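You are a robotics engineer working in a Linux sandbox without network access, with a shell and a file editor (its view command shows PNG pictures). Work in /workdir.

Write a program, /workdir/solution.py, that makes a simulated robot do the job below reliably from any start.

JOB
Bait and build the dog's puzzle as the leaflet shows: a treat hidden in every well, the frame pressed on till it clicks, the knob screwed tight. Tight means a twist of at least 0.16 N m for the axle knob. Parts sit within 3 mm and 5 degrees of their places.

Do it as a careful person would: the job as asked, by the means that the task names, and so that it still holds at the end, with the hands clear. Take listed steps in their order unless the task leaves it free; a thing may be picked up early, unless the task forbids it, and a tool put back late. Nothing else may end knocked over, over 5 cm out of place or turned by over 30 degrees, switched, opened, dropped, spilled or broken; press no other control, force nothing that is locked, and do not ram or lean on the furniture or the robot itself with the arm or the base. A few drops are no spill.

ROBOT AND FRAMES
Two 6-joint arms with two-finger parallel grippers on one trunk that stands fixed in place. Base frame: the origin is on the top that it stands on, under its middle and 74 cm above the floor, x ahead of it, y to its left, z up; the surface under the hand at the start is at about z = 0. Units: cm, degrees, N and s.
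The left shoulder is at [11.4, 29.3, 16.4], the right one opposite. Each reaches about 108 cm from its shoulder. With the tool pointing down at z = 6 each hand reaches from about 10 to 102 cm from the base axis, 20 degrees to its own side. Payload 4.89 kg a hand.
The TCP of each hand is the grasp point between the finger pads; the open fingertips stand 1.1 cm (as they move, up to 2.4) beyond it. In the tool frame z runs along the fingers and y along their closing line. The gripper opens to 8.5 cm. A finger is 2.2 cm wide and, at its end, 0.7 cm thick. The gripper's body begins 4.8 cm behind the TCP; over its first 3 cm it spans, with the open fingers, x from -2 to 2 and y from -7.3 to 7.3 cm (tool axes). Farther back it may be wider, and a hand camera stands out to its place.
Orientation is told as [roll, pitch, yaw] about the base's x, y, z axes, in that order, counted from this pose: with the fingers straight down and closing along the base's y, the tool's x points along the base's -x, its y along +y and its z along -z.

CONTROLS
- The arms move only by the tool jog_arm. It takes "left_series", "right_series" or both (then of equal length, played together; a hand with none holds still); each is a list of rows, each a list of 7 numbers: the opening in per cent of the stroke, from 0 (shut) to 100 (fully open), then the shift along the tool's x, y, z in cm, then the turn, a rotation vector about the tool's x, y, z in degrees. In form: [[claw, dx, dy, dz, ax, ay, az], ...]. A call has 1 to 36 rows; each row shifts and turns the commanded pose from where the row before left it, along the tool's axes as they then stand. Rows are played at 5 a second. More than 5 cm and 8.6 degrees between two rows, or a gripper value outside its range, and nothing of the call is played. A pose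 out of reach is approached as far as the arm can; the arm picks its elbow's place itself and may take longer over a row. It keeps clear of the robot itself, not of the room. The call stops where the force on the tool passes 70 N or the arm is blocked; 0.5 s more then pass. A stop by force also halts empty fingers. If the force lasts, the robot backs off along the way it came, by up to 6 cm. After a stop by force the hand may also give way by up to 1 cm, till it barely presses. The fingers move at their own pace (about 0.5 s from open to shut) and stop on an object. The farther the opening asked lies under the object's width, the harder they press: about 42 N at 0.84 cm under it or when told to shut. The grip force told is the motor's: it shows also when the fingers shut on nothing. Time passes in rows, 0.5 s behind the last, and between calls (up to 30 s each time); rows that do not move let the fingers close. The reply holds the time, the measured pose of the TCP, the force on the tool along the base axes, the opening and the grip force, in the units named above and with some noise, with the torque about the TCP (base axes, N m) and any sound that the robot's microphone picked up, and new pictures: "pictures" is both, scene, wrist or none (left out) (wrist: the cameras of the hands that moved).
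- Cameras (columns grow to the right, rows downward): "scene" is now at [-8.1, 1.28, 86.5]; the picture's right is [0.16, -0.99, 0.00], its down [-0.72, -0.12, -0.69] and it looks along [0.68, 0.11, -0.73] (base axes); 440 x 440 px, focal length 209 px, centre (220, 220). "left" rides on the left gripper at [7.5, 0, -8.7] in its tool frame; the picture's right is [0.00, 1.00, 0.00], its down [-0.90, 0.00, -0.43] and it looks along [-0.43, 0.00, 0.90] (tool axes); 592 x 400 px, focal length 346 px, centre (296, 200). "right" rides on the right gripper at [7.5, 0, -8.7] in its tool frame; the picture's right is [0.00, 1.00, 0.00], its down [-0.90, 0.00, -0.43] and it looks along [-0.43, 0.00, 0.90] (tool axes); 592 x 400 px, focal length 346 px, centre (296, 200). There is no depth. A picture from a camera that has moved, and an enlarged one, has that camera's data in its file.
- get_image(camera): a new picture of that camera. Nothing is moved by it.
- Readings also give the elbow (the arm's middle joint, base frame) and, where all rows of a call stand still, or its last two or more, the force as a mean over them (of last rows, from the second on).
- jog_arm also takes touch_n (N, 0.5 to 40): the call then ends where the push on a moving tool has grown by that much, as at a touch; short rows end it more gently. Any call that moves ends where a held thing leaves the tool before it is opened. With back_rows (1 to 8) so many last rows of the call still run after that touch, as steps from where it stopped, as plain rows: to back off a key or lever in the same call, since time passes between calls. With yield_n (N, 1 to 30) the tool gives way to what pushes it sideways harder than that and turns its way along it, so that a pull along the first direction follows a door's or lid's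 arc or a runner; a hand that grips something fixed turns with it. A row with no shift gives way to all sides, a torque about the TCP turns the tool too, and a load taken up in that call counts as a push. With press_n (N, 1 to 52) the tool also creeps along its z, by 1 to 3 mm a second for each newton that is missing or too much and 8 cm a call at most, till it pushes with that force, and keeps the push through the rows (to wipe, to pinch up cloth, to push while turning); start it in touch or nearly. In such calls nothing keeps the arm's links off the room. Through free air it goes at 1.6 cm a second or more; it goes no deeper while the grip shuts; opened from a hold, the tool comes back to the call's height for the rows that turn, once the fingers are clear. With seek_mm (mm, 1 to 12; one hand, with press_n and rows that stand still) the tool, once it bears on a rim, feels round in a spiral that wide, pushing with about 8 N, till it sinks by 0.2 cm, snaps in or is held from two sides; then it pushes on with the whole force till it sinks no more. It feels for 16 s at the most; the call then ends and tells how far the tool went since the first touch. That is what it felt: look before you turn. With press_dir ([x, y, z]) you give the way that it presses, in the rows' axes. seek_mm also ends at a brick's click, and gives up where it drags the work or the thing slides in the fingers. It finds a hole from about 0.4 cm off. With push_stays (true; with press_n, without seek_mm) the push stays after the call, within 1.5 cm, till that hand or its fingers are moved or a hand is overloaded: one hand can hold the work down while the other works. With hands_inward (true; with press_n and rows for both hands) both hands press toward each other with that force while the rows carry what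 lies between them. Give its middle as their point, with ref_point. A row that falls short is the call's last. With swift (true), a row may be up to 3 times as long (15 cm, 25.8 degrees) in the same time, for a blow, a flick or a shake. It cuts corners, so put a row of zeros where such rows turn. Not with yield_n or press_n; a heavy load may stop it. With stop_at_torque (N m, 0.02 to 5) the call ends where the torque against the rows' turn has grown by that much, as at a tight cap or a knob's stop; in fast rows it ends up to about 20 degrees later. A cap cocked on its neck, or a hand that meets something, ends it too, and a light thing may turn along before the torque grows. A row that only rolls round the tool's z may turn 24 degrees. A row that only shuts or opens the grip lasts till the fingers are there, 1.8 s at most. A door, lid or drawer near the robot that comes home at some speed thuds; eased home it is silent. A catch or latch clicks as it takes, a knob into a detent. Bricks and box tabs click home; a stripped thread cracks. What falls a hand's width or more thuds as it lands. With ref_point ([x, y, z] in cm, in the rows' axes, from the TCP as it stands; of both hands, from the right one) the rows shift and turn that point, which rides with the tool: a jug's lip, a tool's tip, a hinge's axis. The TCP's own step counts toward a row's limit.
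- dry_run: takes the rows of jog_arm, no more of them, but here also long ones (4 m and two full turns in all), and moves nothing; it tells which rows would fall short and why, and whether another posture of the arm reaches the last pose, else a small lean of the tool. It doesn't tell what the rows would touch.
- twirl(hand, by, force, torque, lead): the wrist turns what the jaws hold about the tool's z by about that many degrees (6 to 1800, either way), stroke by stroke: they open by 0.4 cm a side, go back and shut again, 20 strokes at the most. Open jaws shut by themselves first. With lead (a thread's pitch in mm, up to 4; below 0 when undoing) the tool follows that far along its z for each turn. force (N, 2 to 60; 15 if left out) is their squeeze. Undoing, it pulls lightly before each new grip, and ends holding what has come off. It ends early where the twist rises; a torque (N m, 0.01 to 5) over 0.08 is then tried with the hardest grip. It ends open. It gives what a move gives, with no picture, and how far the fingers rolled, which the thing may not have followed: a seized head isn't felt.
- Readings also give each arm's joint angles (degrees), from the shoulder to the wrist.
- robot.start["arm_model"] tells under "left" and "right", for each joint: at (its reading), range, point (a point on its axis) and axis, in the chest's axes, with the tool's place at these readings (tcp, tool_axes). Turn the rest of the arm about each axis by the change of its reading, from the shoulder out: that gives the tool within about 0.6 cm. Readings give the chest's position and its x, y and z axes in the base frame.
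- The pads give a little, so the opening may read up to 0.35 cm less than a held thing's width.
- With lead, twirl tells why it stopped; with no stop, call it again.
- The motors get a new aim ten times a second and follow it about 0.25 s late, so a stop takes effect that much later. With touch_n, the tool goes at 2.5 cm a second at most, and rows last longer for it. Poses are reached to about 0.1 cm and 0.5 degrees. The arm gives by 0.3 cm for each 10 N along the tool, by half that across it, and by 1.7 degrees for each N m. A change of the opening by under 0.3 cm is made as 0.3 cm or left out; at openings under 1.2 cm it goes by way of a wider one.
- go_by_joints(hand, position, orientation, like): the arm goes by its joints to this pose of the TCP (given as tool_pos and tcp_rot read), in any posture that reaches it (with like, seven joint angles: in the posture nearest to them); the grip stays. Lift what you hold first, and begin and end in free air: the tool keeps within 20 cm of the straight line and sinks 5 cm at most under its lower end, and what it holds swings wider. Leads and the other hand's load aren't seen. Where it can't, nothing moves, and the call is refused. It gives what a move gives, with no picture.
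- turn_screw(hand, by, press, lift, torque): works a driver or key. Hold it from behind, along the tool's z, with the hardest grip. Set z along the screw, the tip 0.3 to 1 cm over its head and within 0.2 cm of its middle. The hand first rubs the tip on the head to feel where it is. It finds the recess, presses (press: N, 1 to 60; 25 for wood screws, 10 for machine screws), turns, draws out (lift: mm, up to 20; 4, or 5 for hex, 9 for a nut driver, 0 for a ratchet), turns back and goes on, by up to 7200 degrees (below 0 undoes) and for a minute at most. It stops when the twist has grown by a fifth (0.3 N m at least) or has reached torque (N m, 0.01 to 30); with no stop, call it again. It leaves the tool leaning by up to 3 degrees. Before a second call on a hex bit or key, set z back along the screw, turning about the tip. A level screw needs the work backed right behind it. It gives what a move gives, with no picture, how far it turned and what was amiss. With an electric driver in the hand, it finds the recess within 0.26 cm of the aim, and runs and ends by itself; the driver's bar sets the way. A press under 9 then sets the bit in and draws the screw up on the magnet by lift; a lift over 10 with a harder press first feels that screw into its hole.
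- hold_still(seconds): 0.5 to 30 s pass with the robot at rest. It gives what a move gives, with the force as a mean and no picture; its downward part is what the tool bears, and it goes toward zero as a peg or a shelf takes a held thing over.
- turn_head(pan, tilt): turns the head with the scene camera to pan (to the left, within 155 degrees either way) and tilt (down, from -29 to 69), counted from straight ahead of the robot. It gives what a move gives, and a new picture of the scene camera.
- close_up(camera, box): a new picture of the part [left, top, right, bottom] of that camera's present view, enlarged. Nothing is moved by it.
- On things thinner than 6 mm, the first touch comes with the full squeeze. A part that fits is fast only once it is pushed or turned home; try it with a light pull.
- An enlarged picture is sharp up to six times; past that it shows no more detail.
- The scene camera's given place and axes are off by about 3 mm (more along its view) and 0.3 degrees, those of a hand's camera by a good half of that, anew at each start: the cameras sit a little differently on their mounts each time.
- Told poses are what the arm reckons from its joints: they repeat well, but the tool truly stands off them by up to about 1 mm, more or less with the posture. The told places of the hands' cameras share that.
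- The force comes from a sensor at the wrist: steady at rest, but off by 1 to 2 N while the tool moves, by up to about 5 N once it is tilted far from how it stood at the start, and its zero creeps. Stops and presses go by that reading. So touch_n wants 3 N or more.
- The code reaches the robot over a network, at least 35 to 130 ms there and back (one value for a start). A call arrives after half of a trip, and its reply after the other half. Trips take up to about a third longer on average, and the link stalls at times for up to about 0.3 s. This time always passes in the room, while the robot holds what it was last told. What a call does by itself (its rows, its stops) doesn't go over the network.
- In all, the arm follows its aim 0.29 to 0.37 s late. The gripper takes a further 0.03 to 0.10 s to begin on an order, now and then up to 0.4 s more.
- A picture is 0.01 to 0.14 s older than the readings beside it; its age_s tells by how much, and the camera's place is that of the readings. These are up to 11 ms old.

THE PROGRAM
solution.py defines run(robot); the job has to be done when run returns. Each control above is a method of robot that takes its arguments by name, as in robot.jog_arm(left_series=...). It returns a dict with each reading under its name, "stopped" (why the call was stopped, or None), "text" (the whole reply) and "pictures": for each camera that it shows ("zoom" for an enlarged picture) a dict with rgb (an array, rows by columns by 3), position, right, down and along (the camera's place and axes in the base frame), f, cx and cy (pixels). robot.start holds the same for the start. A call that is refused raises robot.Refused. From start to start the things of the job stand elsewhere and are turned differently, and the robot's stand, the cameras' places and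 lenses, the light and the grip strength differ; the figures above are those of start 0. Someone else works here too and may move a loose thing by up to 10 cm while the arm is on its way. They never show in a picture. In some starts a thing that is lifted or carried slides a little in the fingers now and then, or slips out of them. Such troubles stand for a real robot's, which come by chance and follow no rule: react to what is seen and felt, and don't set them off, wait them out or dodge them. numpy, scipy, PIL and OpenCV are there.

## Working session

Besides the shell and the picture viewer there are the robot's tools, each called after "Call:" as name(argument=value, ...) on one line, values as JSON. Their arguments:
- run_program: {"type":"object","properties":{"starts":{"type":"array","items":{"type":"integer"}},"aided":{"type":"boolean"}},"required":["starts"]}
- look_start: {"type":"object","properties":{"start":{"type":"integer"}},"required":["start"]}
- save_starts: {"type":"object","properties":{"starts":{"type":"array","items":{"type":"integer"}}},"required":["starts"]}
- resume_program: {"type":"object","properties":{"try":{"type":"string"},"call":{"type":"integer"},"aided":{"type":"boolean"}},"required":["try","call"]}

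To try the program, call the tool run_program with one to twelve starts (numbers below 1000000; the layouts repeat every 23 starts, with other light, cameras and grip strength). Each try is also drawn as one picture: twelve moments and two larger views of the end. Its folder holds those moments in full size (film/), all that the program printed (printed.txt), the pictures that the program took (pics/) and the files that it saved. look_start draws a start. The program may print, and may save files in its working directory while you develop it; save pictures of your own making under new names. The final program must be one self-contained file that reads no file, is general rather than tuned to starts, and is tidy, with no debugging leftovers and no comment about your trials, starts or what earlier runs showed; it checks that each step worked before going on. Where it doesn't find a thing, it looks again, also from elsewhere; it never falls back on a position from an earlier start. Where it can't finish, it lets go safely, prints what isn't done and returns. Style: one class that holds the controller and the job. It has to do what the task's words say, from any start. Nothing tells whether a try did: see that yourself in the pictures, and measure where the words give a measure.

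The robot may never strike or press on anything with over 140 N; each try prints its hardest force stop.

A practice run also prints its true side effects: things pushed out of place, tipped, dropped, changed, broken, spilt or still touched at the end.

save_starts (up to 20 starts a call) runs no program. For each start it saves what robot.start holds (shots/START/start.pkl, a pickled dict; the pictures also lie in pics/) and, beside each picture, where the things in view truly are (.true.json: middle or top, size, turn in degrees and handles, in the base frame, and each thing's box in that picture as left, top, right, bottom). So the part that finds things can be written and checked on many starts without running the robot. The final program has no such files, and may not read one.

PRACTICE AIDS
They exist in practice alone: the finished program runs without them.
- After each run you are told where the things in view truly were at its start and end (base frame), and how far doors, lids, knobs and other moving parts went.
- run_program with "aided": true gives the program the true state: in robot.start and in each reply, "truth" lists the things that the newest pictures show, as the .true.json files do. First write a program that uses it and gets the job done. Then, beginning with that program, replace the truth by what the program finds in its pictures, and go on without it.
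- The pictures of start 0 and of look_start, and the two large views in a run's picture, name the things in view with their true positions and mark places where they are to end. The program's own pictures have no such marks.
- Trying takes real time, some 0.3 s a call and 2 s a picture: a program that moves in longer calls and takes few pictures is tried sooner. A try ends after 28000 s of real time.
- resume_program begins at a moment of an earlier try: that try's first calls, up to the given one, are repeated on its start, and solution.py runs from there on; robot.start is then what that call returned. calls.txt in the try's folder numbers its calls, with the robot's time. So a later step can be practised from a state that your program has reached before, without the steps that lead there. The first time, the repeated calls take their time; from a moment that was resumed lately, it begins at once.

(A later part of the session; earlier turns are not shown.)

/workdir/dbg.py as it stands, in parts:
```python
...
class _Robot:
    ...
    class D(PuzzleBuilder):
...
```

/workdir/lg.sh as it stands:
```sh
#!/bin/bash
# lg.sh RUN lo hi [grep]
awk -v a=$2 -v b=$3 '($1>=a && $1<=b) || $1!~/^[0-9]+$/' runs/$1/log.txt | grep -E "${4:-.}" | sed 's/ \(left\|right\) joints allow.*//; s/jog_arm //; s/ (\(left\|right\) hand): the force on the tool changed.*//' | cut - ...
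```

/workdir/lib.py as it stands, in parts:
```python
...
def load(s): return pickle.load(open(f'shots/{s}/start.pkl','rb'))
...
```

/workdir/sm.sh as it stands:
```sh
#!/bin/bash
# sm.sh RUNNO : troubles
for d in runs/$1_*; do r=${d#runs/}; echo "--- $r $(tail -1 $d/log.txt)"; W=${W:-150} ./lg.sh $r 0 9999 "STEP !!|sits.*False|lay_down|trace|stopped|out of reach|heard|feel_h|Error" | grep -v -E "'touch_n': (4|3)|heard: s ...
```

```bash
cd /workdir && cat > t19.py <<'E'
import pickle,sys
for a in sys.argv[1:]:
    d,r=a.split(':'); lo,hi=map(int,r.split('-')); D=pickle.load(open(f'runs/{d}/dbg.pkl','rb')); print('---',d); t=0
    for k in range(lo,hi+1):
        n,o,r=D['replies'][k]
        if n=='jog_arm':
            print(k,'%.1f'%r['time_s'],'w',r['left_width'],'g',r['left_finger_force'],r['left_tool_pos'],r['left_contact_force'],(r['stopped'] or '')[:70],r.get('heard',''))
E
python3 t19.py 018_start37:308-318 018_start40:202-216 018_start40:322-331 018_start40:356-365 018_start24:124-132; grep -E "plan_grip\(treat|measure\(\(treat" runs/018_start40/log.txt | sed -n '7,8p;13,18p' | cut -c1-150;  grep -E "plan_grip\(treat|measure\(\(treat" runs/018_start37/log.txt | sed -n '13,14p' | cut -c1-150
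```

```text
--- 018_start37
308 369.1 w 4.16 g 0.1 [49.46, 49.35, 3.65] [-0.3, -0.4, 0.3]  
309 370.4 w 2.95 g 0.0 [49.46, 49.35, 3.65] [0.0, 0.0, 0.3]  
310 371.7 w 2.52 g 1.5 [49.46, 49.35, 3.66] [0.0, 0.1, 0.1]  
311 372.8 w 3.0 g 0.1 [49.46, 49.35, 3.65] [0.2, 0.3, 0.3]  
312 374.2 w 2.52 g 1.0 [49.46, 49.35, 3.65] [-0.1, 0.1, 0.2]  
313 375.7 w 2.93 g 0.1 [49.45, 49.35, 3.65] [0.0, -0.4, 0.0]  
314 377.6 w 2.39 g 0.0 [49.45, 49.35, 3.66] [0.3, 0.4, 0.2] stopped in row 2 (left hand): the held thing left the tool; the comman 
315 378.9 w 2.93 g 0.1 [49.45, 49.35, 3.66] [0.0, 0.0, 0.0]  
316 380.4 w 2.32 g 0.1 [49.45, 49.35, 3.65] [-0.1, 0.2, 0.2]  
317 381.5 w 2.93 g 0.2 [49.45, 49.35, 3.65] [0.1, 0.1, 0.0]  
318 382.9 w 2.32 g 0.0 [49.45, 49.35, 3.64] [0.2, 0.2, 0.3]  
--- 018_start40
202 235.8 w 4.12 g 0.1 [64.44, 30.27, 3.67] [0.4, 0.6, 0.3]  
203 237.1 w 2.92 g 0.0 [64.44, 30.27, 3.67] [0.1, 0.5, 0.1]  
204 238.3 w 2.56 g 1.7 [64.44, 30.27, 3.66] [0.2, 0.7, 0.1]  
205 239.6 w 2.96 g 0.0 [64.44, 30.27, 3.66] [0.0, 0.6, 0.3]  
206 240.9 w 2.52 g 2.4 [64.44, 30.27, 3.66] [0.3, 0.8, 0.4]  
207 242.2 w 2.92 g 0.0 [64.44, 30.27, 3.66] [0.4, 0.7, 0.2]  
208 243.8 w 2.4 g 0.1 [64.44, 30.27, 3.68] [0.4, 0.6, 0.3] stopped in row 2 (left hand): the held thing left the tool; the comman 
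209 245.0 w 2.92 g 0.0 [64.44, 30.27, 3.67] [0.4, 0.4, 0.3]  
210 246.3 w 2.32 g 0.1 [64.44, 30.27, 3.67] [0.4, 0.5, 0.4]  
211 247.6 w 2.92 g 0.0 [64.43, 30.27, 3.67] [0.4, 0.4, 0.3]  
212 248.9 w 2.32 g 0.0 [64.43, 30.27, 3.67] [0.5, 0.7, 0.6]  
213 250.2 w 2.92 g 0.1 [64.43, 30.27, 3.66] [0.4, 0.6, 0.5]  
214 251.5 w 2.28 g 2.4 [64.43, 30.27, 3.66] [0.3, 0.6, 0.6]  
215 252.8 w 2.96 g 0.0 [64.43, 30.27, 3.66] [0.2, 0.3, 0.1]  
216 254.1 w 2.28 g 2.5 [64.43, 30.26, 3.66] [0.1, 0.0, 0.7]  
--- 018_start40
322 374.2 w 4.12 g 0.0 [49.3, 39.09, 3.63] [0.9, -0.1, -0.4]  
323 375.5 w 2.92 g 0.0 [49.3, 39.09, 3.63] [1.0, -0.4, -0.6]  
324 376.8 w 2.56 g 1.1 [49.31, 39.08, 3.63] [0.6, -0.2, -0.3]  
325 378.3 w 2.96 g 0.1 [49.3, 39.09, 3.63] [0.8, -0.3, -0.4]  
326 379.4 w 2.52 g 1.7 [49.31, 39.09, 3.63] [0.7, -0.1, -0.4]  
327 380.5 w 3.0 g 0.2 [49.31, 39.08, 3.63] [0.9, -0.1, -0.4]  
328 382.1 w 2.64 g 0.0 [49.3, 39.08, 3.64] [0.9, -0.3, -0.4] stopped in row 2 (left hand): the held thing left the tool; the comman 
329 383.4 w 2.92 g 0.1 [49.3, 39.08, 3.64] [0.8, -0.2, -0.6]  
330 384.5 w 2.32 g 0.1 [49.3, 39.08, 3.64] [1.0, 0.1, -0.6]  
331 385.8 w 2.92 g 0.1 [49.3, 39.08, 3.64] [0.6, -0.2, -0.3]  
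--- 018_start40
356 414.9 w 4.04 g 0.1 [61.33, 43.07, 2.74] [0.6, 0.0, 0.0]  
357 416.1 w 2.96 g 0.1 [61.33, 43.08, 2.74] [0.6, 0.0, -0.4]  
358 417.4 w 2.52 g 1.2 [61.33, 43.08, 2.74] [0.5, -0.1, -0.5]  
359 418.7 w 3.0 g 0.0 [61.33, 43.08, 2.74] [0.5, 0.3, -0.5]  
360 420.0 w 2.52 g 1.0 [61.33, 43.08, 2.73] [0.5, 0.0, -0.3]  
361 421.3 w 2.92 g 0.1 [61.33, 43.08, 2.73] [0.6, 0.0, -0.4]  
362 422.8 w 2.76 g 0.1 [61.34, 43.09, 2.75] [0.7, -0.1, -0.5] stopped in row 2 (left hand): the held thing left the tool; the comman 
363 423.9 w 2.96 g 0.1 [61.34, 43.09, 2.75] [0.7, 0.0, -0.5]  
364 425.0 w 2.36 g 0.1 [61.34, 43.1, 2.75] [0.7, 0.0, -0.5]  
365 426.3 w 2.96 g 0.0 [61.34, 43.1, 2.75] [0.6, 0.0, -0.4]  
--- 018_start24
124 151.4 w 4.12 g 0.1 [63.86, 29.35, 3.63] [0.1, -0.1, 0.5]  
125 152.7 w 2.92 g 0.0 [63.86, 29.35, 3.63] [0.1, -0.1, 0.6]  
126 153.9 w 2.56 g 1.5 [63.86, 29.35, 3.63] [0.2, -0.1, 0.9]  
127 155.2 w 2.95 g 0.1 [63.86, 29.35, 3.63] [0.1, -0.1, 0.6]  
128 156.5 w 2.52 g 2.1 [63.86, 29.35, 3.63] [-0.1, -0.2, 0.6]  
129 157.7 w 2.92 g 0.0 [63.86, 29.35, 3.63] [0.2, -0.2, 0.5]  
130 159.2 w 3.19 g 3.2 [63.86, 29.35, 3.65] [0.1, 0.0, 0.7] stopped in row 2 (left hand): the held thing left the tool; the comman 
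131 160.4 w 4.39 g 0.0 [63.86, 29.35, 3.65] [0.1, -0.1, 0.5]  
132 161.9 w 4.39 g 0.1 [63.83, 29.36, 8.16] [-0.1, 0.1, 0.0]  
 158  186.4  measure((treat <63.68 24.25 1.00 y-0.0 t0.0> 0.79)) -> (treat <63.85 24.23 0.99 y2.7 t0.0> 0.96) 
 159  186.4  plan_grip(treat) -> (<63.85 24.23 0.99 y-0.0 t0.0> <0.00 0.00 2.69 y0.0 t0.0> 4.10) 
 279  323.4  measure((treat <64.02 36.25 1.00 y-0.0 t0.0> 0.79)) -> (treat <64.15 36.27 0.98 y2.7 t0.0> 0.96) 
 280  323.4  plan_grip(treat) -> (<64.15 36.27 0.98 y-0.0 t0.0> <0.00 0.00 2.69 y15.0 t0.0> 4.10) 
 315  364.7  measure((treat <49.35 38.92 1.00 y-0.0 t0.0> 0.80)) -> (treat <49.27 39.05 1.00 y1.4 t0.0> 0.96) 
 316  364.7  plan_grip(treat) -> (<49.27 39.05 1.00 y0.0 t0.0> <0.00 0.00 2.69 y15.0 t0.0> 4.10) 
 349  403.6  measure((treat <61.02 41.59 1.00 y-0.0 t0.0> 0.77)) -> (treat <61.33 41.32 0.66 y-2.1 t39.2> 0.86)  cpu2.4
 350  403.6  plan_grip(treat) -> (<61.33 41.32 0.66 y-89.9 t39.2> <0.00 0.00 2.69 y180.0 t0.0> 4.10) 
 301  360.2  measure((treat <49.43 49.25 1.00 y-0.2 t0.0> 0.81)) -> (treat <49.44 49.23 0.97 y3.1 t0.0> 0.93) 
 302  360.2  plan_grip(treat) -> (<49.44 49.23 0.97 y0.0 t0.0> <0.00 0.00 2.69 y30.0 t0.0> 4.10) 
```

```bash
cd /workdir && ./sm.sh 018 | grep -v -E "twirl|feel_h" | sed 's/ F\[[^]]*\]//; s/Setback//' | cut -c1-140 | uniq -f2
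```

```text
--- 018_start24 1128 1460.5 END
 130  157.7   * {} pos[63.86, 29.35, 3.65] w3.19 g3.2 stopped in row 2 (left hand): the held thi
 132  161.9 STEP !! ('the fingers have missed the treat')
 229  265.7 STEP !! ('the treat is askew in the fingers')
 236  275.4 lay_down() -> None 
 298  344.6 STEP !! ('the treat is askew in the fingers')
 304  354.9 lay_down() -> None 
 366  424.8 STEP !! ('the treat is askew in the fingers')
 372  434.6 lay_down() -> None 
 510  595.2  * {} pos[50.04, 2.92, 7.6] w3.92 g0.1 stopped in row 5 (right hand): the held 
 540  629.0 STEP !! ('the cone is askew in the fingers')
 546  637.5 lay_down() -> None 
 767  891.5 sits(yellow cup <-1.70 -9.00 2.00 y0.0 t0.0>) -> False 
 767  891.5 STEP !! ("the yellow cup doesn't sit in its place")
 779  898.6 sits(yellow cup <-1.70 -9.00 2.00 y0.0 t0.0>) -> False 
 789  905.8  trace((yellow cup <48.32 -6.08 5.20 y0.3 t0.2> 1.00)) -> (yellow cup <48.38 -5.71 5.12 y5.8 t0.4> 0.75)  cpu1.5
 931 1075.9  * {'touch_n': 6, 'yield_n': 2} pos[44.87, -6.07, 10.7] w2.81 g36.6 stopped i
 961 1109.3 STEP !! ('the knob is askew in the fingers')
 967 1119.0 lay_down() -> None 
1073 1413.2 STEP !! ("a slider isn't in sight")
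--- 018_start27  661  761.8 END
 252  290.5   * {} pos[58.82, 39.35, 3.67] w2.43 g2.2 stopped in row 2 (left hand): the he
 375  421.9 STEP !! ('the slider is askew in the fingers')
 381  432.4 lay_down() -> None 
 452  521.1  * {} pos[45.05, 12.98, 7.33] w3.89 g0.1 stopped in row 5 (right hand): the
 557  630.2 STEP !! ('the cone is askew in the fingers')
 563  638.5 lay_down() -> None 
 648  738.7 STEP !! Unfinished('no loose orange cup is in sight')
--- 018_start33  939 1316.0 END
 402  480.3  * {} pos[50.04, 7.98, 7.56] w3.92 g0.1 stopped in row 4 (right hand): the he
 500  588.6 STEP !! ('the cone is askew in the fingers')
 506  597.5 lay_down() -> None 
 575  674.8  * {'touch_n': 6, 'yield_n': 2} pos[47.25, -0.97, 10.7] w4.05 g39.1 stopped in ro
 576  678.5  * {'touch_n': 6, 'yield_n': 2} pos[47.17, -0.93, 10.12] w4.05 g39.3 stopped in 
 577  680.2  * {'touch_n': 6, 'yield_n': 2} pos[47.17, -0.93, 10.11] w4.05 g39.3 stopped in
 768  916.5 STEP !! ('the ring is askew in the fingers')
 774  925.0 lay_down() -> None 
 828  986.2 STEP !! ('the knob is askew in the fingers')
 834  996.2 lay_down() -> None 
--- 018_start37  927 1147.9 END
 253  301.2 STEP !! ('the treat is askew in the fingers')
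 260  313.4 lay_down() -> None 
 314  375.7   * {} pos[49.45, 49.35, 3.66] w2.39 g0.0 stopped in row 2 (left hand): the hel
 324  391.0 STEP !! ('the fingers have missed the treat')
 448  537.2  * {} pos[52.95, 1.78, 14.3] w4.84 g0.2 heard: thud / stopped in row 10 (righ
 448  539.8 STEP !! ('the frame has slipped from the fingers')
 460  550.3  trace((frame <52.93 1.75 12.15 y18.9 t0.2> 1.00)) -> (frame <55.14 -1.76 2.95 y31.5 t1.9> 0.62)  cpu2.0
 470  560.9  * {} pos[55.29, -1.64, 8.18] w4.84 g0.0 stopped in row 4 (right hand): the h
 470  562.5 STEP !! ('the frame has slipped from the fingers')
 482  572.5  trace((frame <55.33 -1.63 5.87 y31.6 t1.6> 1.00)) -> (frame <54.76 -1.92 3.08 y31.7 t1.6> 0.68) 
 492  584.0 STEP !! ('the frame is askew in the fingers')
 498  593.4 lay_down() -> None 
 532  637.9  * {} pos[50.09, 8.05, 7.09] w4.0 g0.0 stopped in row 3 (right hand): the held
 674  802.1  * {'touch_n': 6, 'yield_n': 2} pos[47.21, -1.02, 9.33] w4.05 g41.1 stopped
 675  807.5  * {'touch_n': 6, 'yield_n': 2} pos[47.22, -1.01, 9.25] w4.05 g40.7 stoppe
 719  871.1 STEP !! ('the treat is askew in the fingers')
 725  880.5 lay_down() -> None 
 791  955.7  * {'touch_n': 6, 'yield_n': 2} pos[47.12, -0.97, 11.51] w4.05 g44.5 stopped i
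 792  959.2  * {'touch_n': 6, 'yield_n': 2} pos[47.09, -0.95, 10.35] w4.05 g43.6 stopped in ro
 793  961.4  * {'touch_n': 6, 'yield_n': 2} pos[47.08, -0.95, 10.34] w4.05 g43.8 stopped in ro
 803  974.5  * {'touch_n': 6, 'yield_n': 2} pos[46.76, -0.89, 10.29] w4.05 g43.9 stopped i
 804  979.0  * {'touch_n': 6, 'yield_n': 2} pos[46.8, -0.9, 10.28] w4.05 g43.5 stopped in 
 807  983.6 STEP !! ('the yellow cup lies badly in the fingers')
 814  995.9 lay_down() -> None 
 912 1117.2 STEP !! Unfinished('no loose treat is in sight')
--- 018_start40  875 1033.0 END
 131  154.3 STEP !! ('the treat is askew in the fingers')
 138  166.5 lay_down() -> None 
 151  178.5  * {'touch_n': 5} pos[46.97, 15.9, 4.46] w4.12 g0.2 stopped in row 8
 152  181.8 STEP !! ('something is in the way of the treat')
 208  242.2   * {} pos[64.44, 30.27, 3.68] w2.4 g0.1 stopped in row 2 (left hand): the held 
 328  380.5   * {} pos[49.3, 39.08, 3.64] w2.64 g0.0 stopped in row 2 (left hand): the held 
 338  394.8 STEP !! ('the fingers have missed the treat')
 362  421.3   * {} pos[61.34, 43.09, 2.75] w2.76 g0.1 stopped in row 2 (left hand): the 
 372  435.3 STEP !! ('the fingers have missed the treat')
 427  497.9  * {} pos[49.48, 21.95, 9.01] w0.6 g0.0 stopped in row 1 (left hand): the held 
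 427  499.1 STEP !! ('the slider has slipped from the fingers')
 441  510.8 sits(slider <-5.00 0.00 0.00 y0.0 t0.0>) -> False 
 451  518.7  trace((slider <49.48 21.93 5.49 y0.1 t0.0> 1.00)) -> (slider <49.54 21.92 1.04 y-13.3 t0.4> 0.80)  cpu1.6
 491  559.1 sits(slider <5.00 0.00 0.00 y0.0 t0.0>) -> False 
 561  649.6  * {} pos[50.06, -2.12, 7.13] w3.92 g0.1 stopped in row 3 (right hand): the held
 706  817.0  * {'touch_n': 6, 'yield_n': 2} pos[47.25, -11.07, 10.99] w4.0 g34.3 stopp
 707  820.7  * {'touch_n': 6, 'yield_n': 2} pos[47.18, -11.03, 10.6] w4.0 g34.3 stopped
 708  822.2  * {'touch_n': 6, 'yield_n': 2} pos[47.18, -11.02, 10.58] w4.0 g34.1 stopped 
 711  826.6 STEP !! ('the orange cup is askew in the fingers')
 718  843.3 lay_down() -> None 
 734  862.9  * {} pos[64.94, -11.02, 14.51] w3.04 g0.0 heard: thud / stopped in row 3 (r
 734  864.6 STEP !! ('the orange cup has slipped from the fingers')
 748  875.4 sits(orange cup <-1.70 -9.00 0.00 y0.0 t0.0>) -> False 
 758  883.7  trace((orange cup <64.93 -10.08 11.90 y90.1 t0.4> 1.00)) -> (orange cup <64.90 -11.44 1.03 y88.1 t2.3> 0.86)  cpu2.9
 873 1026.6 STEP !! Unfinished('no loose treat is in sight')
--- 018_start44  731  797.1 END
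 315  357.4 STEP !! ('the slider is askew in the fingers')
 321  366.3 lay_down() -> None 
 427  493.9  * {} pos[50.01, 7.89, 7.47] w3.98 g0.1 stopped in row 5 (right hand): the hel
 555  601.8 STEP !! ('the cone is askew in the fingers')
 561  610.2 lay_down() -> None 
 687  761.1 STEP !! ('there is no room to take the yellow cup')
```

```bash
cd /workdir && ls && wc -l src/*.py && ls runs | tail -20
```

```text
base_x.py
cal.pkl
dbg.py
dbgf.py
e1.py
e2.py
e3.py
e4.py
e5.py
e6.py
easels.pkl
ed.py
exp.py
grid.py
lg.sh
lib.py
meas.py
mk.py
mont.py
ov.py
ov2.py
pics
runs
shots
sm.sh
solution.py
src
start0
t1.py
t10.py
t11.py
t12.py
t13.py
t14.py
t15.py
t16.py
t17.py
t18.py
t19.py
t2.py
t3.py
t4.py
t5.py
t6.py
t7.py
t8.py
t9.py
  232 src/a_head.py
  152 src/b_motion.py
  247 src/c_vision.py
  288 src/d_find.py
  141 src/e_plan.py
  356 src/f_job.py
 1416 total
012_start4
012_start8
013_start2
014_start12
014_start14
014_start4
015_start2
016_start4
017_start23
017_start24
017_start36
017_start37
017_start42
017_start43
018_start24
018_start27
018_start33
018_start37
018_start40
018_start44
```

```bash
cd /workdir && cat src/a_head.py src/b_motion.py
```

```text
"""Baits and builds the dog's puzzle in the order of its leaflet.

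Lengths are in cm, angles in degrees, poses are 4 x 4 matrices in the robot's base frame.
Every part is found by its colour, measured by fitting its outline to pictures, and
measured again in the hand and in its place.
"""
from collections import namedtuple
from itertools import product, takewhile
from operator import attrgetter

import cv2
import numpy as np
from scipy.optimize import least_squares
from scipy.spatial import ConvexHull
from scipy.spatial.transform import Rotation

UP = np.array([0.0, 0.0, 1.0])
FINGERS_DOWN = np.diag([-1.0, 1.0, -1.0, 1.0])
CORNERS = np.array(list(product((-1, 1), repeat=3)))
LATTICE = np.array(list(product(np.linspace(-1, 1, 9), (-1, 0, 1), np.linspace(-1, 1, 9))))


def shift(x=0.0, y=0.0, z=0.0):
    pose = np.eye(4)
    pose[:3, 3] = x, y, z
    return pose


def turn(x=0.0, y=0.0, z=0.0):
    """The turn by a rotation vector."""
    pose = np.eye(4)
    pose[:3, :3] = cv2.Rodrigues(np.radians([x, y, z]))[0]
    return pose


def inverse(pose):
    return np.linalg.inv(pose)


def carry(pose, points):
    return np.asarray(points, float) @ pose[:3, :3].T + pose[:3, 3]


def turned_about(pose, point, rotation):
    return shift(*point) @ turn(*rotation) @ shift(*-np.asarray(point)) @ pose


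def rotation_of(pose):
    return Rotation.from_matrix(pose[:3, :3]).as_rotvec(degrees=True)


def swing(start, end):
    """The rotation vector of the shortest turn from one direction to another."""
    axis = np.cross(start, end)
    size = np.linalg.norm(axis)
    return np.degrees(np.arctan2(size, np.dot(start, end))) * axis / max(size, 1e-12)


def angle_between(one, other):
    return np.linalg.norm(swing(one, other))


def tilt_of(pose):
    return np.degrees(np.arccos(np.clip(pose[2, 2], -1, 1)))


def yaw_of(pose):
    return np.degrees(np.arctan2(pose[1, 0] - pose[0, 1], pose[0, 0] + pose[1, 1]))


def wrap(angle, period=360.0):
    return (angle + period / 2) % period - period / 2


def apart(one, other):
    """The level distance between two poses."""
    return np.linalg.norm(one[:2, 3] - other[:2, 3])


def same_part(one, other, within=1.5):
    return one.kind == other.kind and apart(one.pose, other.pose) < within


def circle(radius, z, x=0.0, y=0.0, count=32):
    angles = np.linspace(0, 2 * np.pi, count, endpoint=False)
    return np.c_[x + radius * np.cos(angles), y + radius * np.sin(angles), np.full(count, z)]


def oblong(half_x, half_y, radius, z):
    points = carry(turn(z=0.1), circle(radius, z))
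    points[:, :2] += np.sign(points[:, :2]) * [half_x - radius, half_y - radius]
    return points


def lobes(radius, z):
    return circle(radius * (1 + 0.045 * np.cos(np.arange(64) * np.pi / 4)), z, count=64)


def lathe(*profile, section=circle):
    return np.vstack([section(radius, z) for radius, z in profile])


def prism(outline, height):
    return np.vstack([outline, outline + height * UP])


def swivel(z):
    points = np.vstack([circle(1.62, z, x=-3.48), circle(2.42, z, x=3.28)])
    return points[ConvexHull(points[:, :2]).vertices]


def skin(corners):
    """Points all over the convex hull of the corners."""
    faces = corners[ConvexHull(corners).simplices]
    points = np.linspace(faces, np.roll(faces, 1, axis=1), 32).reshape(-1, 3)
    return points[np.unique(np.round(points / 0.3), axis=0, return_index=True)[1]]


# Places on the puzzle's base, from the middle of its top face.
AXLE, PIN_HOLE, SWIVEL_WELL = (-5.2, -9.0), (-1.7, -9.0), (1.6, -9.0)
SLIDER_WELLS = [(-5.0, 0.0), (5.0, 0.0)]
CONE_WELLS = [(5.8, 8.2), (0.0, 10.8), (-5.8, 8.2)]
MAT_TOP, BASE_TOP, RAIL_HEIGHT, AXLE_HEIGHT = 1.0, 3.2, 0.8, 7.2
MAT_HALF, BASE_HALF = (17.0, 43.0), (9.5, 14.5)
TABLE = np.array([(x, y, -MAT_TOP) for x in (-38, 21) for y in (-60, 60)])
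IRONING_BOARD_Y, IRONING_BOARD_TOP = -56.0, 15.0
EASEL_HALF, EASEL_HEIGHT, EASEL_LEAN, EASEL_DEPTH = 21.0, 26.3, 14.8, 18.3
EASEL_CLEAR_X = 28.5    # with its foot this far straight ahead, both shoulders swing past it

# A shape is made of convex pieces, listed from the top down, and of rims: sharp edges that
# show from above. Its origin is the middle of its underside.
PIECES = {
    "treat": [lathe((1.15, 0), (1.3, 0.15), (1.3, 1.05), (1.15, 1.2))],
    "slider": [lathe((0.78, 0.7), (0.78, 2.55), (0.55, 2.8)), prism(oblong(2.4, 2.2, 0.4, 0), 0.7)],
    "frame": [prism(oblong(9.0, 2.92, 0.6, 0), 0.9)],
    "cone": [lathe((1.1, 2.9), (1.1, 4.3), (0.8, 4.6)),
             lathe((2.1, 0), (2.2, 0.1), (2.2, 0.95), (2.0, 1.6), (1.1, 2.9))],
    "orange cup": [prism(swivel(0), 2.0)],
    "yellow cup": [prism(swivel(0), 2.0)],
    "lid": [prism(swivel(0), 1.0)],
    "ring": [lathe((1.34, 0), (1.4, 0.06), (1.4, 0.74), (1.34, 0.8))],
    "knob": [lathe((1.1, 0), (1.62, 0.6), (1.62, 1.95), (1.31, 2.2), section=lobes)],
    "pin": [lathe((0.9, 6.0), (0.9, 7.9), (0.6, 8.2)), lathe((0.25, 0), (0.4, 0.25), (0.4, 6.0))],
    "holder": [lathe((1.4, 0), (1.4, 2.2))],
    "axle": [lathe((0.6, 0), (0.6, 5.8), (0.4, AXLE_HEIGHT))],
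    "rail": [prism(oblong(9.0, 2.9, 0.5, 0), RAIL_HEIGHT)],
    "base": [prism(oblong(*BASE_HALF, 2.3, -2.2), 2.2)],
    "mat": [oblong(16.55, 42.55, 0.2, 0)],
    "easel": [np.array([(x, y, z) for x, z in ((0, 0.4), (-EASEL_LEAN, EASEL_HEIGHT))
                        for y in (-EASEL_HALF, EASEL_HALF)]),
              np.array([(x, y, 0.2) for x in (-1, -EASEL_DEPTH)
                        for y in (-EASEL_HALF, EASEL_HALF)])],
}
# What a part hides in a picture: of the frame, only its bars.
MASKS = dict(PIECES, frame=[(x, y, 0.45) + CORNERS * (*half, 0.45) for side in (-1, 1)
                            for x, y, half in ((8 * side, 0, (1, 2.9)), (0, 2.3 * side, (9, 0.6)))])
CUP_RIMS = [circle(0.63, 2, x=-3.48), circle(0.44, 2), circle(1.63, 2, x=3.28), swivel(2)]
RIMS = {
    "treat": [circle(1.3, 1.05)],
    "slider": [circle(0.55, 2.8), oblong(2.4, 2.2, 0.4, 0.7)],
    "frame": [oblong(6.97, 1.67, 0.5, 0.9), circle(0.34, 0.9, x=8.3), circle(0.34, 0.9, x=-8.3),
              oblong(9.0, 2.92, 0.6, 0.9)],
    "cone": [circle(0.8, 4.6), circle(1.1, 4.3)],
    "orange cup": CUP_RIMS,
    "yellow cup": CUP_RIMS,
    "lid": [circle(0.63, 1, x=-3.48), circle(0.44, 1), swivel(1)],
    "ring": [circle(0.64, 0.7), circle(1.4, 0.74)],
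    "knob": [lobes(1.31, 2.2), lobes(1.62, 1.95)],
    "pin": [circle(0.6, 8.2)],
    "base": ([circle(1.63, 0, *well) for well in SLIDER_WELLS + [SWIVEL_WELL]]
             + [circle(2.26, 0, *well) for well in CONE_WELLS] + [circle(0.42, 0, *PIN_HOLE)]),
}
SKINS = {kind: np.vstack([skin(piece) for piece in pieces])
         for kind, pieces in PIECES.items() if kind not in ("base", "mat", "easel")}
SKINS.update({kind: SKINS[kind][(np.abs(SKINS[kind][:, :2]) > window).any(1)]
              for kind, window in (("rail", (7.5, 2.2)), ("frame", (7.0, 1.7)))})
SKINS["easel"] = np.array(
    [(-0.4 - EASEL_LEAN * up, y, EASEL_HEIGHT * up)
     for up in np.linspace(0, 1, 21) for y in np.linspace(-EASEL_HALF, EASEL_HALF, 29)]
    + [(-EASEL_DEPTH + 3.3 * up, y, 25 * up)
       for up in np.linspace(0, 1, 21) for y in (-12.6, 12.6)])

# count: how many there are; symmetry: the least turn that leaves it alike; level: the height of
# what shows most from above. The fingers take it at `grip` (x, and the height of their tips),
# where it is `width` across, closing along its y or turned from that by steps of `grip_step`.
Kind = namedtuple("Kind", "count symmetry level width grip grip_step")
ROUND = 15
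KINDS = {
    "cone": Kind(3, ROUND, 1.3, 2.2, (0, 2.9), ROUND),
    "slider": Kind(2, 180, 0.6, 1.6, (0, 1.1), 90),
    "frame": Kind(1, 180, 0.6, 5.8, (0, 0.18), 180),
    "lid": Kind(1, 360, 0.6, 4.05, (-1, 0.2), 180),
    "yellow cup": Kind(1, 360, 1.2, 4.05, (-1, 0.4), 180),
    "orange cup": Kind(1, 360, 1.2, 4.05, (-1, 0.4), 180),
    "pin": Kind(1, ROUND, 7.1, 1.8, (0, 6.2), ROUND),
    "treat": Kind(8, ROUND, 0.7, 2.6, (0, 0.35), ROUND),
    "ring": Kind(1, ROUND, 0.6, 2.8, (0, 0.18), ROUND),
    "knob": Kind(1, 45, 1.6, 3.25, (0, 0.45), 45),
}
PLAIN = {"ring", "knob"}
SWIVELS = {"orange cup", "yellow cup", "lid"}
TWO_SIDED = {"ring", "treat"}
STUBBY = {"ring", "treat", "knob"}
Part = namedtuple("Part", "kind pose score", defaults=[1.0])
Load = namedtuple("Load", "kind in_hand")
SCORE = attrgetter("score")
# How far a guessed pose may be off, as three shifts and three turns: standing flat, or anyhow.
FLAT, ANYHOW = (1, 1, 0.03, 0.1, 0.1, 20), (1, 1, 1, 20, 20, 20)

SIDE = {"left": 1, "right": -1}
PARKED = {"left": shift(30, 27.5, 36) @ FINGERS_DOWN, "right": shift(36, -32, 34) @ FINGERS_DOWN}
# Places over the mat, for the left hand, from which the table is looked over.
SURVEY, SECOND_SURVEY = ((-12, 30), (-2, 12)), ((6, 34), (-16, 20))
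FULL_OPENING, FIRM_SQUEEZE, GENTLE_FORCE = 8.5, 1.0, 2.4
# The knuckles, the gripper's body and the camera in the tool's frame: (middle, half size).
HAND_BOXES = [((0, 0, -7.2), (2, 6.2, 2.4)), ((0, 0, -18.2), (4, 4, 10.4)),
              ((7, 0, -10.4), (3.5, 2.8, 3))]
TIGHTENING_TWIST, THREAD_LEAD = 0.24, 1.25
ATTEMPTS = 8


class Unfinished(Exception):
    """A step of the job can't be done."""


class Setback(Unfinished):
    """An attempt has failed, and another one may do better."""


class PuzzleBuilder:
    """Moves the arms, reads the pictures and builds the puzzle."""

    def __init__(self, robot):
        self.robot = robot
        self.now = dict(robot.start)
        self.opening = {hand: FULL_OPENING for hand in SIDE}
        self.mount = {camera: np.eye(4) for camera in ("scene", *SIDE)}
        self.grey = {camera: np.log([101.0, 99.0, 96.0]) for camera in self.mount}
        self.wide = {camera: self.develop(robot.start["pictures"][camera], camera)
                     for camera in self.mount}
        self.hand = "right"
        self.at_rest = True
        self.sounds = ""
        self.base = self.mat = self.easel = self.easel_home = self.holder = None
        self.load = None        # the part in the fingers
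        self.stray = None       # where a part was lost, or was left badly seated
        self.fallen = set()     # the kinds of which a part has gone astray
        self.loose = []         # the parts that lie about
        self.mistaken = []      # spots that turned out to be no part
        self.tried = []         # the parts that the hand has reached for
        self.placed = [Part("axle", shift(*AXLE)), Part("rail", shift())]

    # ------------------------------------------------------------------ motion

    def call(self, control, **arguments):
        reply = getattr(self.robot, control)(**arguments)
        self.now.update(reply)
        self.at_rest = control == "hold_still"
        self.sounds += str(reply.get("heard", ""))
        return reply

    def rest(self):
        if not self.at_rest:
            self.call("hold_still", seconds=0.5)

    def reading(self, name):
        return np.array(self.now[f"{self.hand}_{name}"])

    def tool(self, hand=None):
        hand = hand or self.hand
        pose = shift(*self.now[hand + "_tool_pos"])
        pose[:3, :3] = Rotation.from_euler("xyz", self.now[hand + "_tcp_rot"], True).as_matrix()
        return pose @ FINGERS_DOWN

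    def heading(self, pose):
        """The direction in which the arm points when its tool has this pose."""
        side = SIDE[self.hand]
        x, y = carry(pose, -24.2 * UP)[:2] - [6, 42 * side]
        return np.degrees(np.arctan2(y, x) + side * np.arcsin(13.4 / max(np.hypot(x, y), 13.4)))

    def stance(self, pose):
        """The tool's place, lean and yaw; the yaw is counted as the wrist has to turn."""
        heading = self.heading(pose)
        return np.r_[pose[:3, 3], swing(UP, -pose[:3, 2])[:2],
                     heading + wrap(yaw_of(pose @ FINGERS_DOWN) - heading)]

    def path(self, start, goal, stride, bend=8):
        first, last = self.stance(start), self.stance(goal)
        count = max(np.linalg.norm((last - first)[:3]) / stride,
                    np.linalg.norm((last - first)[3:]) / bend)
        return [shift(*at[:3]) @ turn(*at[3:5]) @ turn(z=at[5]) @ FINGERS_DOWN
                for at in np.linspace(first, last, int(count) + 2)]

    def series(self, steps):
        claw = 100 * float(np.clip(self.opening[self.hand] / FULL_OPENING, 0, 1))
        return {self.hand + "_series":
                [[claw, *step[:3, 3].tolist(), *rotation_of(step).tolist()] for step in steps]}

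    def jog(self, steps, **options):
        reply = self.call("jog_arm", **self.series(steps), **options)
        if self.load and not self.holding():
            raise Setback(f"the {self.load.kind} has slipped from the fingers")
        return reply

    @staticmethod
    def strides(poses):
        return [inverse(one) @ other for one, other in zip(poses, poses[1:])]

    def short_of_easel(self, poses):
        """The poses of a path up to where the arm would meet the easel."""
        if self.easel is None:
            return poses
        least = min(self.arm_gap(poses[0], self.easel) - 0.02, -0.2)
        return list(takewhile(lambda pose: self.arm_gap(pose, self.easel) > least, poses))

    def reaches(self, *goals):
        """Whether the arm can take up these poses, one after the other."""
        poses = [self.tool()]
        for goal in goals:
            poses += self.path(poses[-1], goal, 40, 40)[1:]
        if len(self.short_of_easel(poses)) < len(poses):
            return False
        return "fall short" not in self.robot.dry_run(**self.series(self.strides(poses)))["text"]

    def move(self, goal, stride=4.0, **options):
        """Moves the tool straight to the goal; tells whether it got there."""
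        steps = self.strides(self.short_of_easel(self.path(self.tool(), goal, stride)))
        for first in range(0, len(steps), 36):
            if self.jog(steps[first:first + 36], **options)["stopped"]:
                break
        miss = inverse(goal) @ self.tool()
        return np.linalg.norm(miss[:3, 3]) < 0.8 and np.linalg.norm(rotation_of(miss)) < 3

    def settle(self, goal):
        """Comes to the goal repeatedly by the same run-up, which takes out the motors' play."""
        away = inverse(goal) @ shift(0.4, 0.4, 0.7) @ turned_about(goal, goal[:3, 3], [1.5] * 3)
        self.move(goal)
        for _ in range(4):
            miss = inverse(self.tool()) @ goal
            if np.linalg.norm(miss[:2, 3]) < 0.02 and np.abs(rotation_of(miss)).max() < 0.13:
                break
            self.jog([miss @ away, np.eye(4), np.eye(4), inverse(away), np.eye(4)])

    def rise(self, height, stride=2.0):
        self.move(shift(z=height) @ self.tool(), stride)

    def sink_to(self, height):
        """Feels its way down, giving way to the sides; tells whether it got to the height."""
        before = np.inf
        while self.tool()[2, 3] < before - 0.15:
            before = self.tool()[2, 3]
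            self.move(shift(z=height - before) @ self.tool(), 0.2, touch_n=6, yield_n=2)
            if self.tool()[2, 3] < height + 0.3:
                return True
        return False

    def set_opening(self, width):
        self.opening[self.hand] = width
        self.jog([np.eye(4)] * 2)

    def travel(self, goal):
        """Goes up, across and down to the goal, as low as the things in between allow."""
        start, things = self.tool(), self.obstacles()
        width = max(self.reading("width"), self.opening[self.hand])

        def clear(one, other):
            return all(min(self.gaps(pose, width, things)) > 0.8
                       for pose in self.path(one, other, 1.5))

        for level in max(start[2, 3], goal[2, 3]) + np.arange(16):
            up, across = (shift(z=level - pose[2, 3]) @ pose for pose in (start, goal))
            if clear(up, across):
                break
        legs = [up] * int(level > start[2, 3]) + [across] + [goal] * int(level > goal[2, 3])
        for leg, after in zip(legs, legs[1:] + [None]):
            if not self.move(leg) and (after is None or not clear(self.tool(), after)):
                raise Setback("the arm was stopped on its way")

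    def use(self, hand):
        """Parks the working hand if the other one is wanted."""
        if hand != self.hand:
            self.travel(PARKED[self.hand])
            self.hand = hand
```

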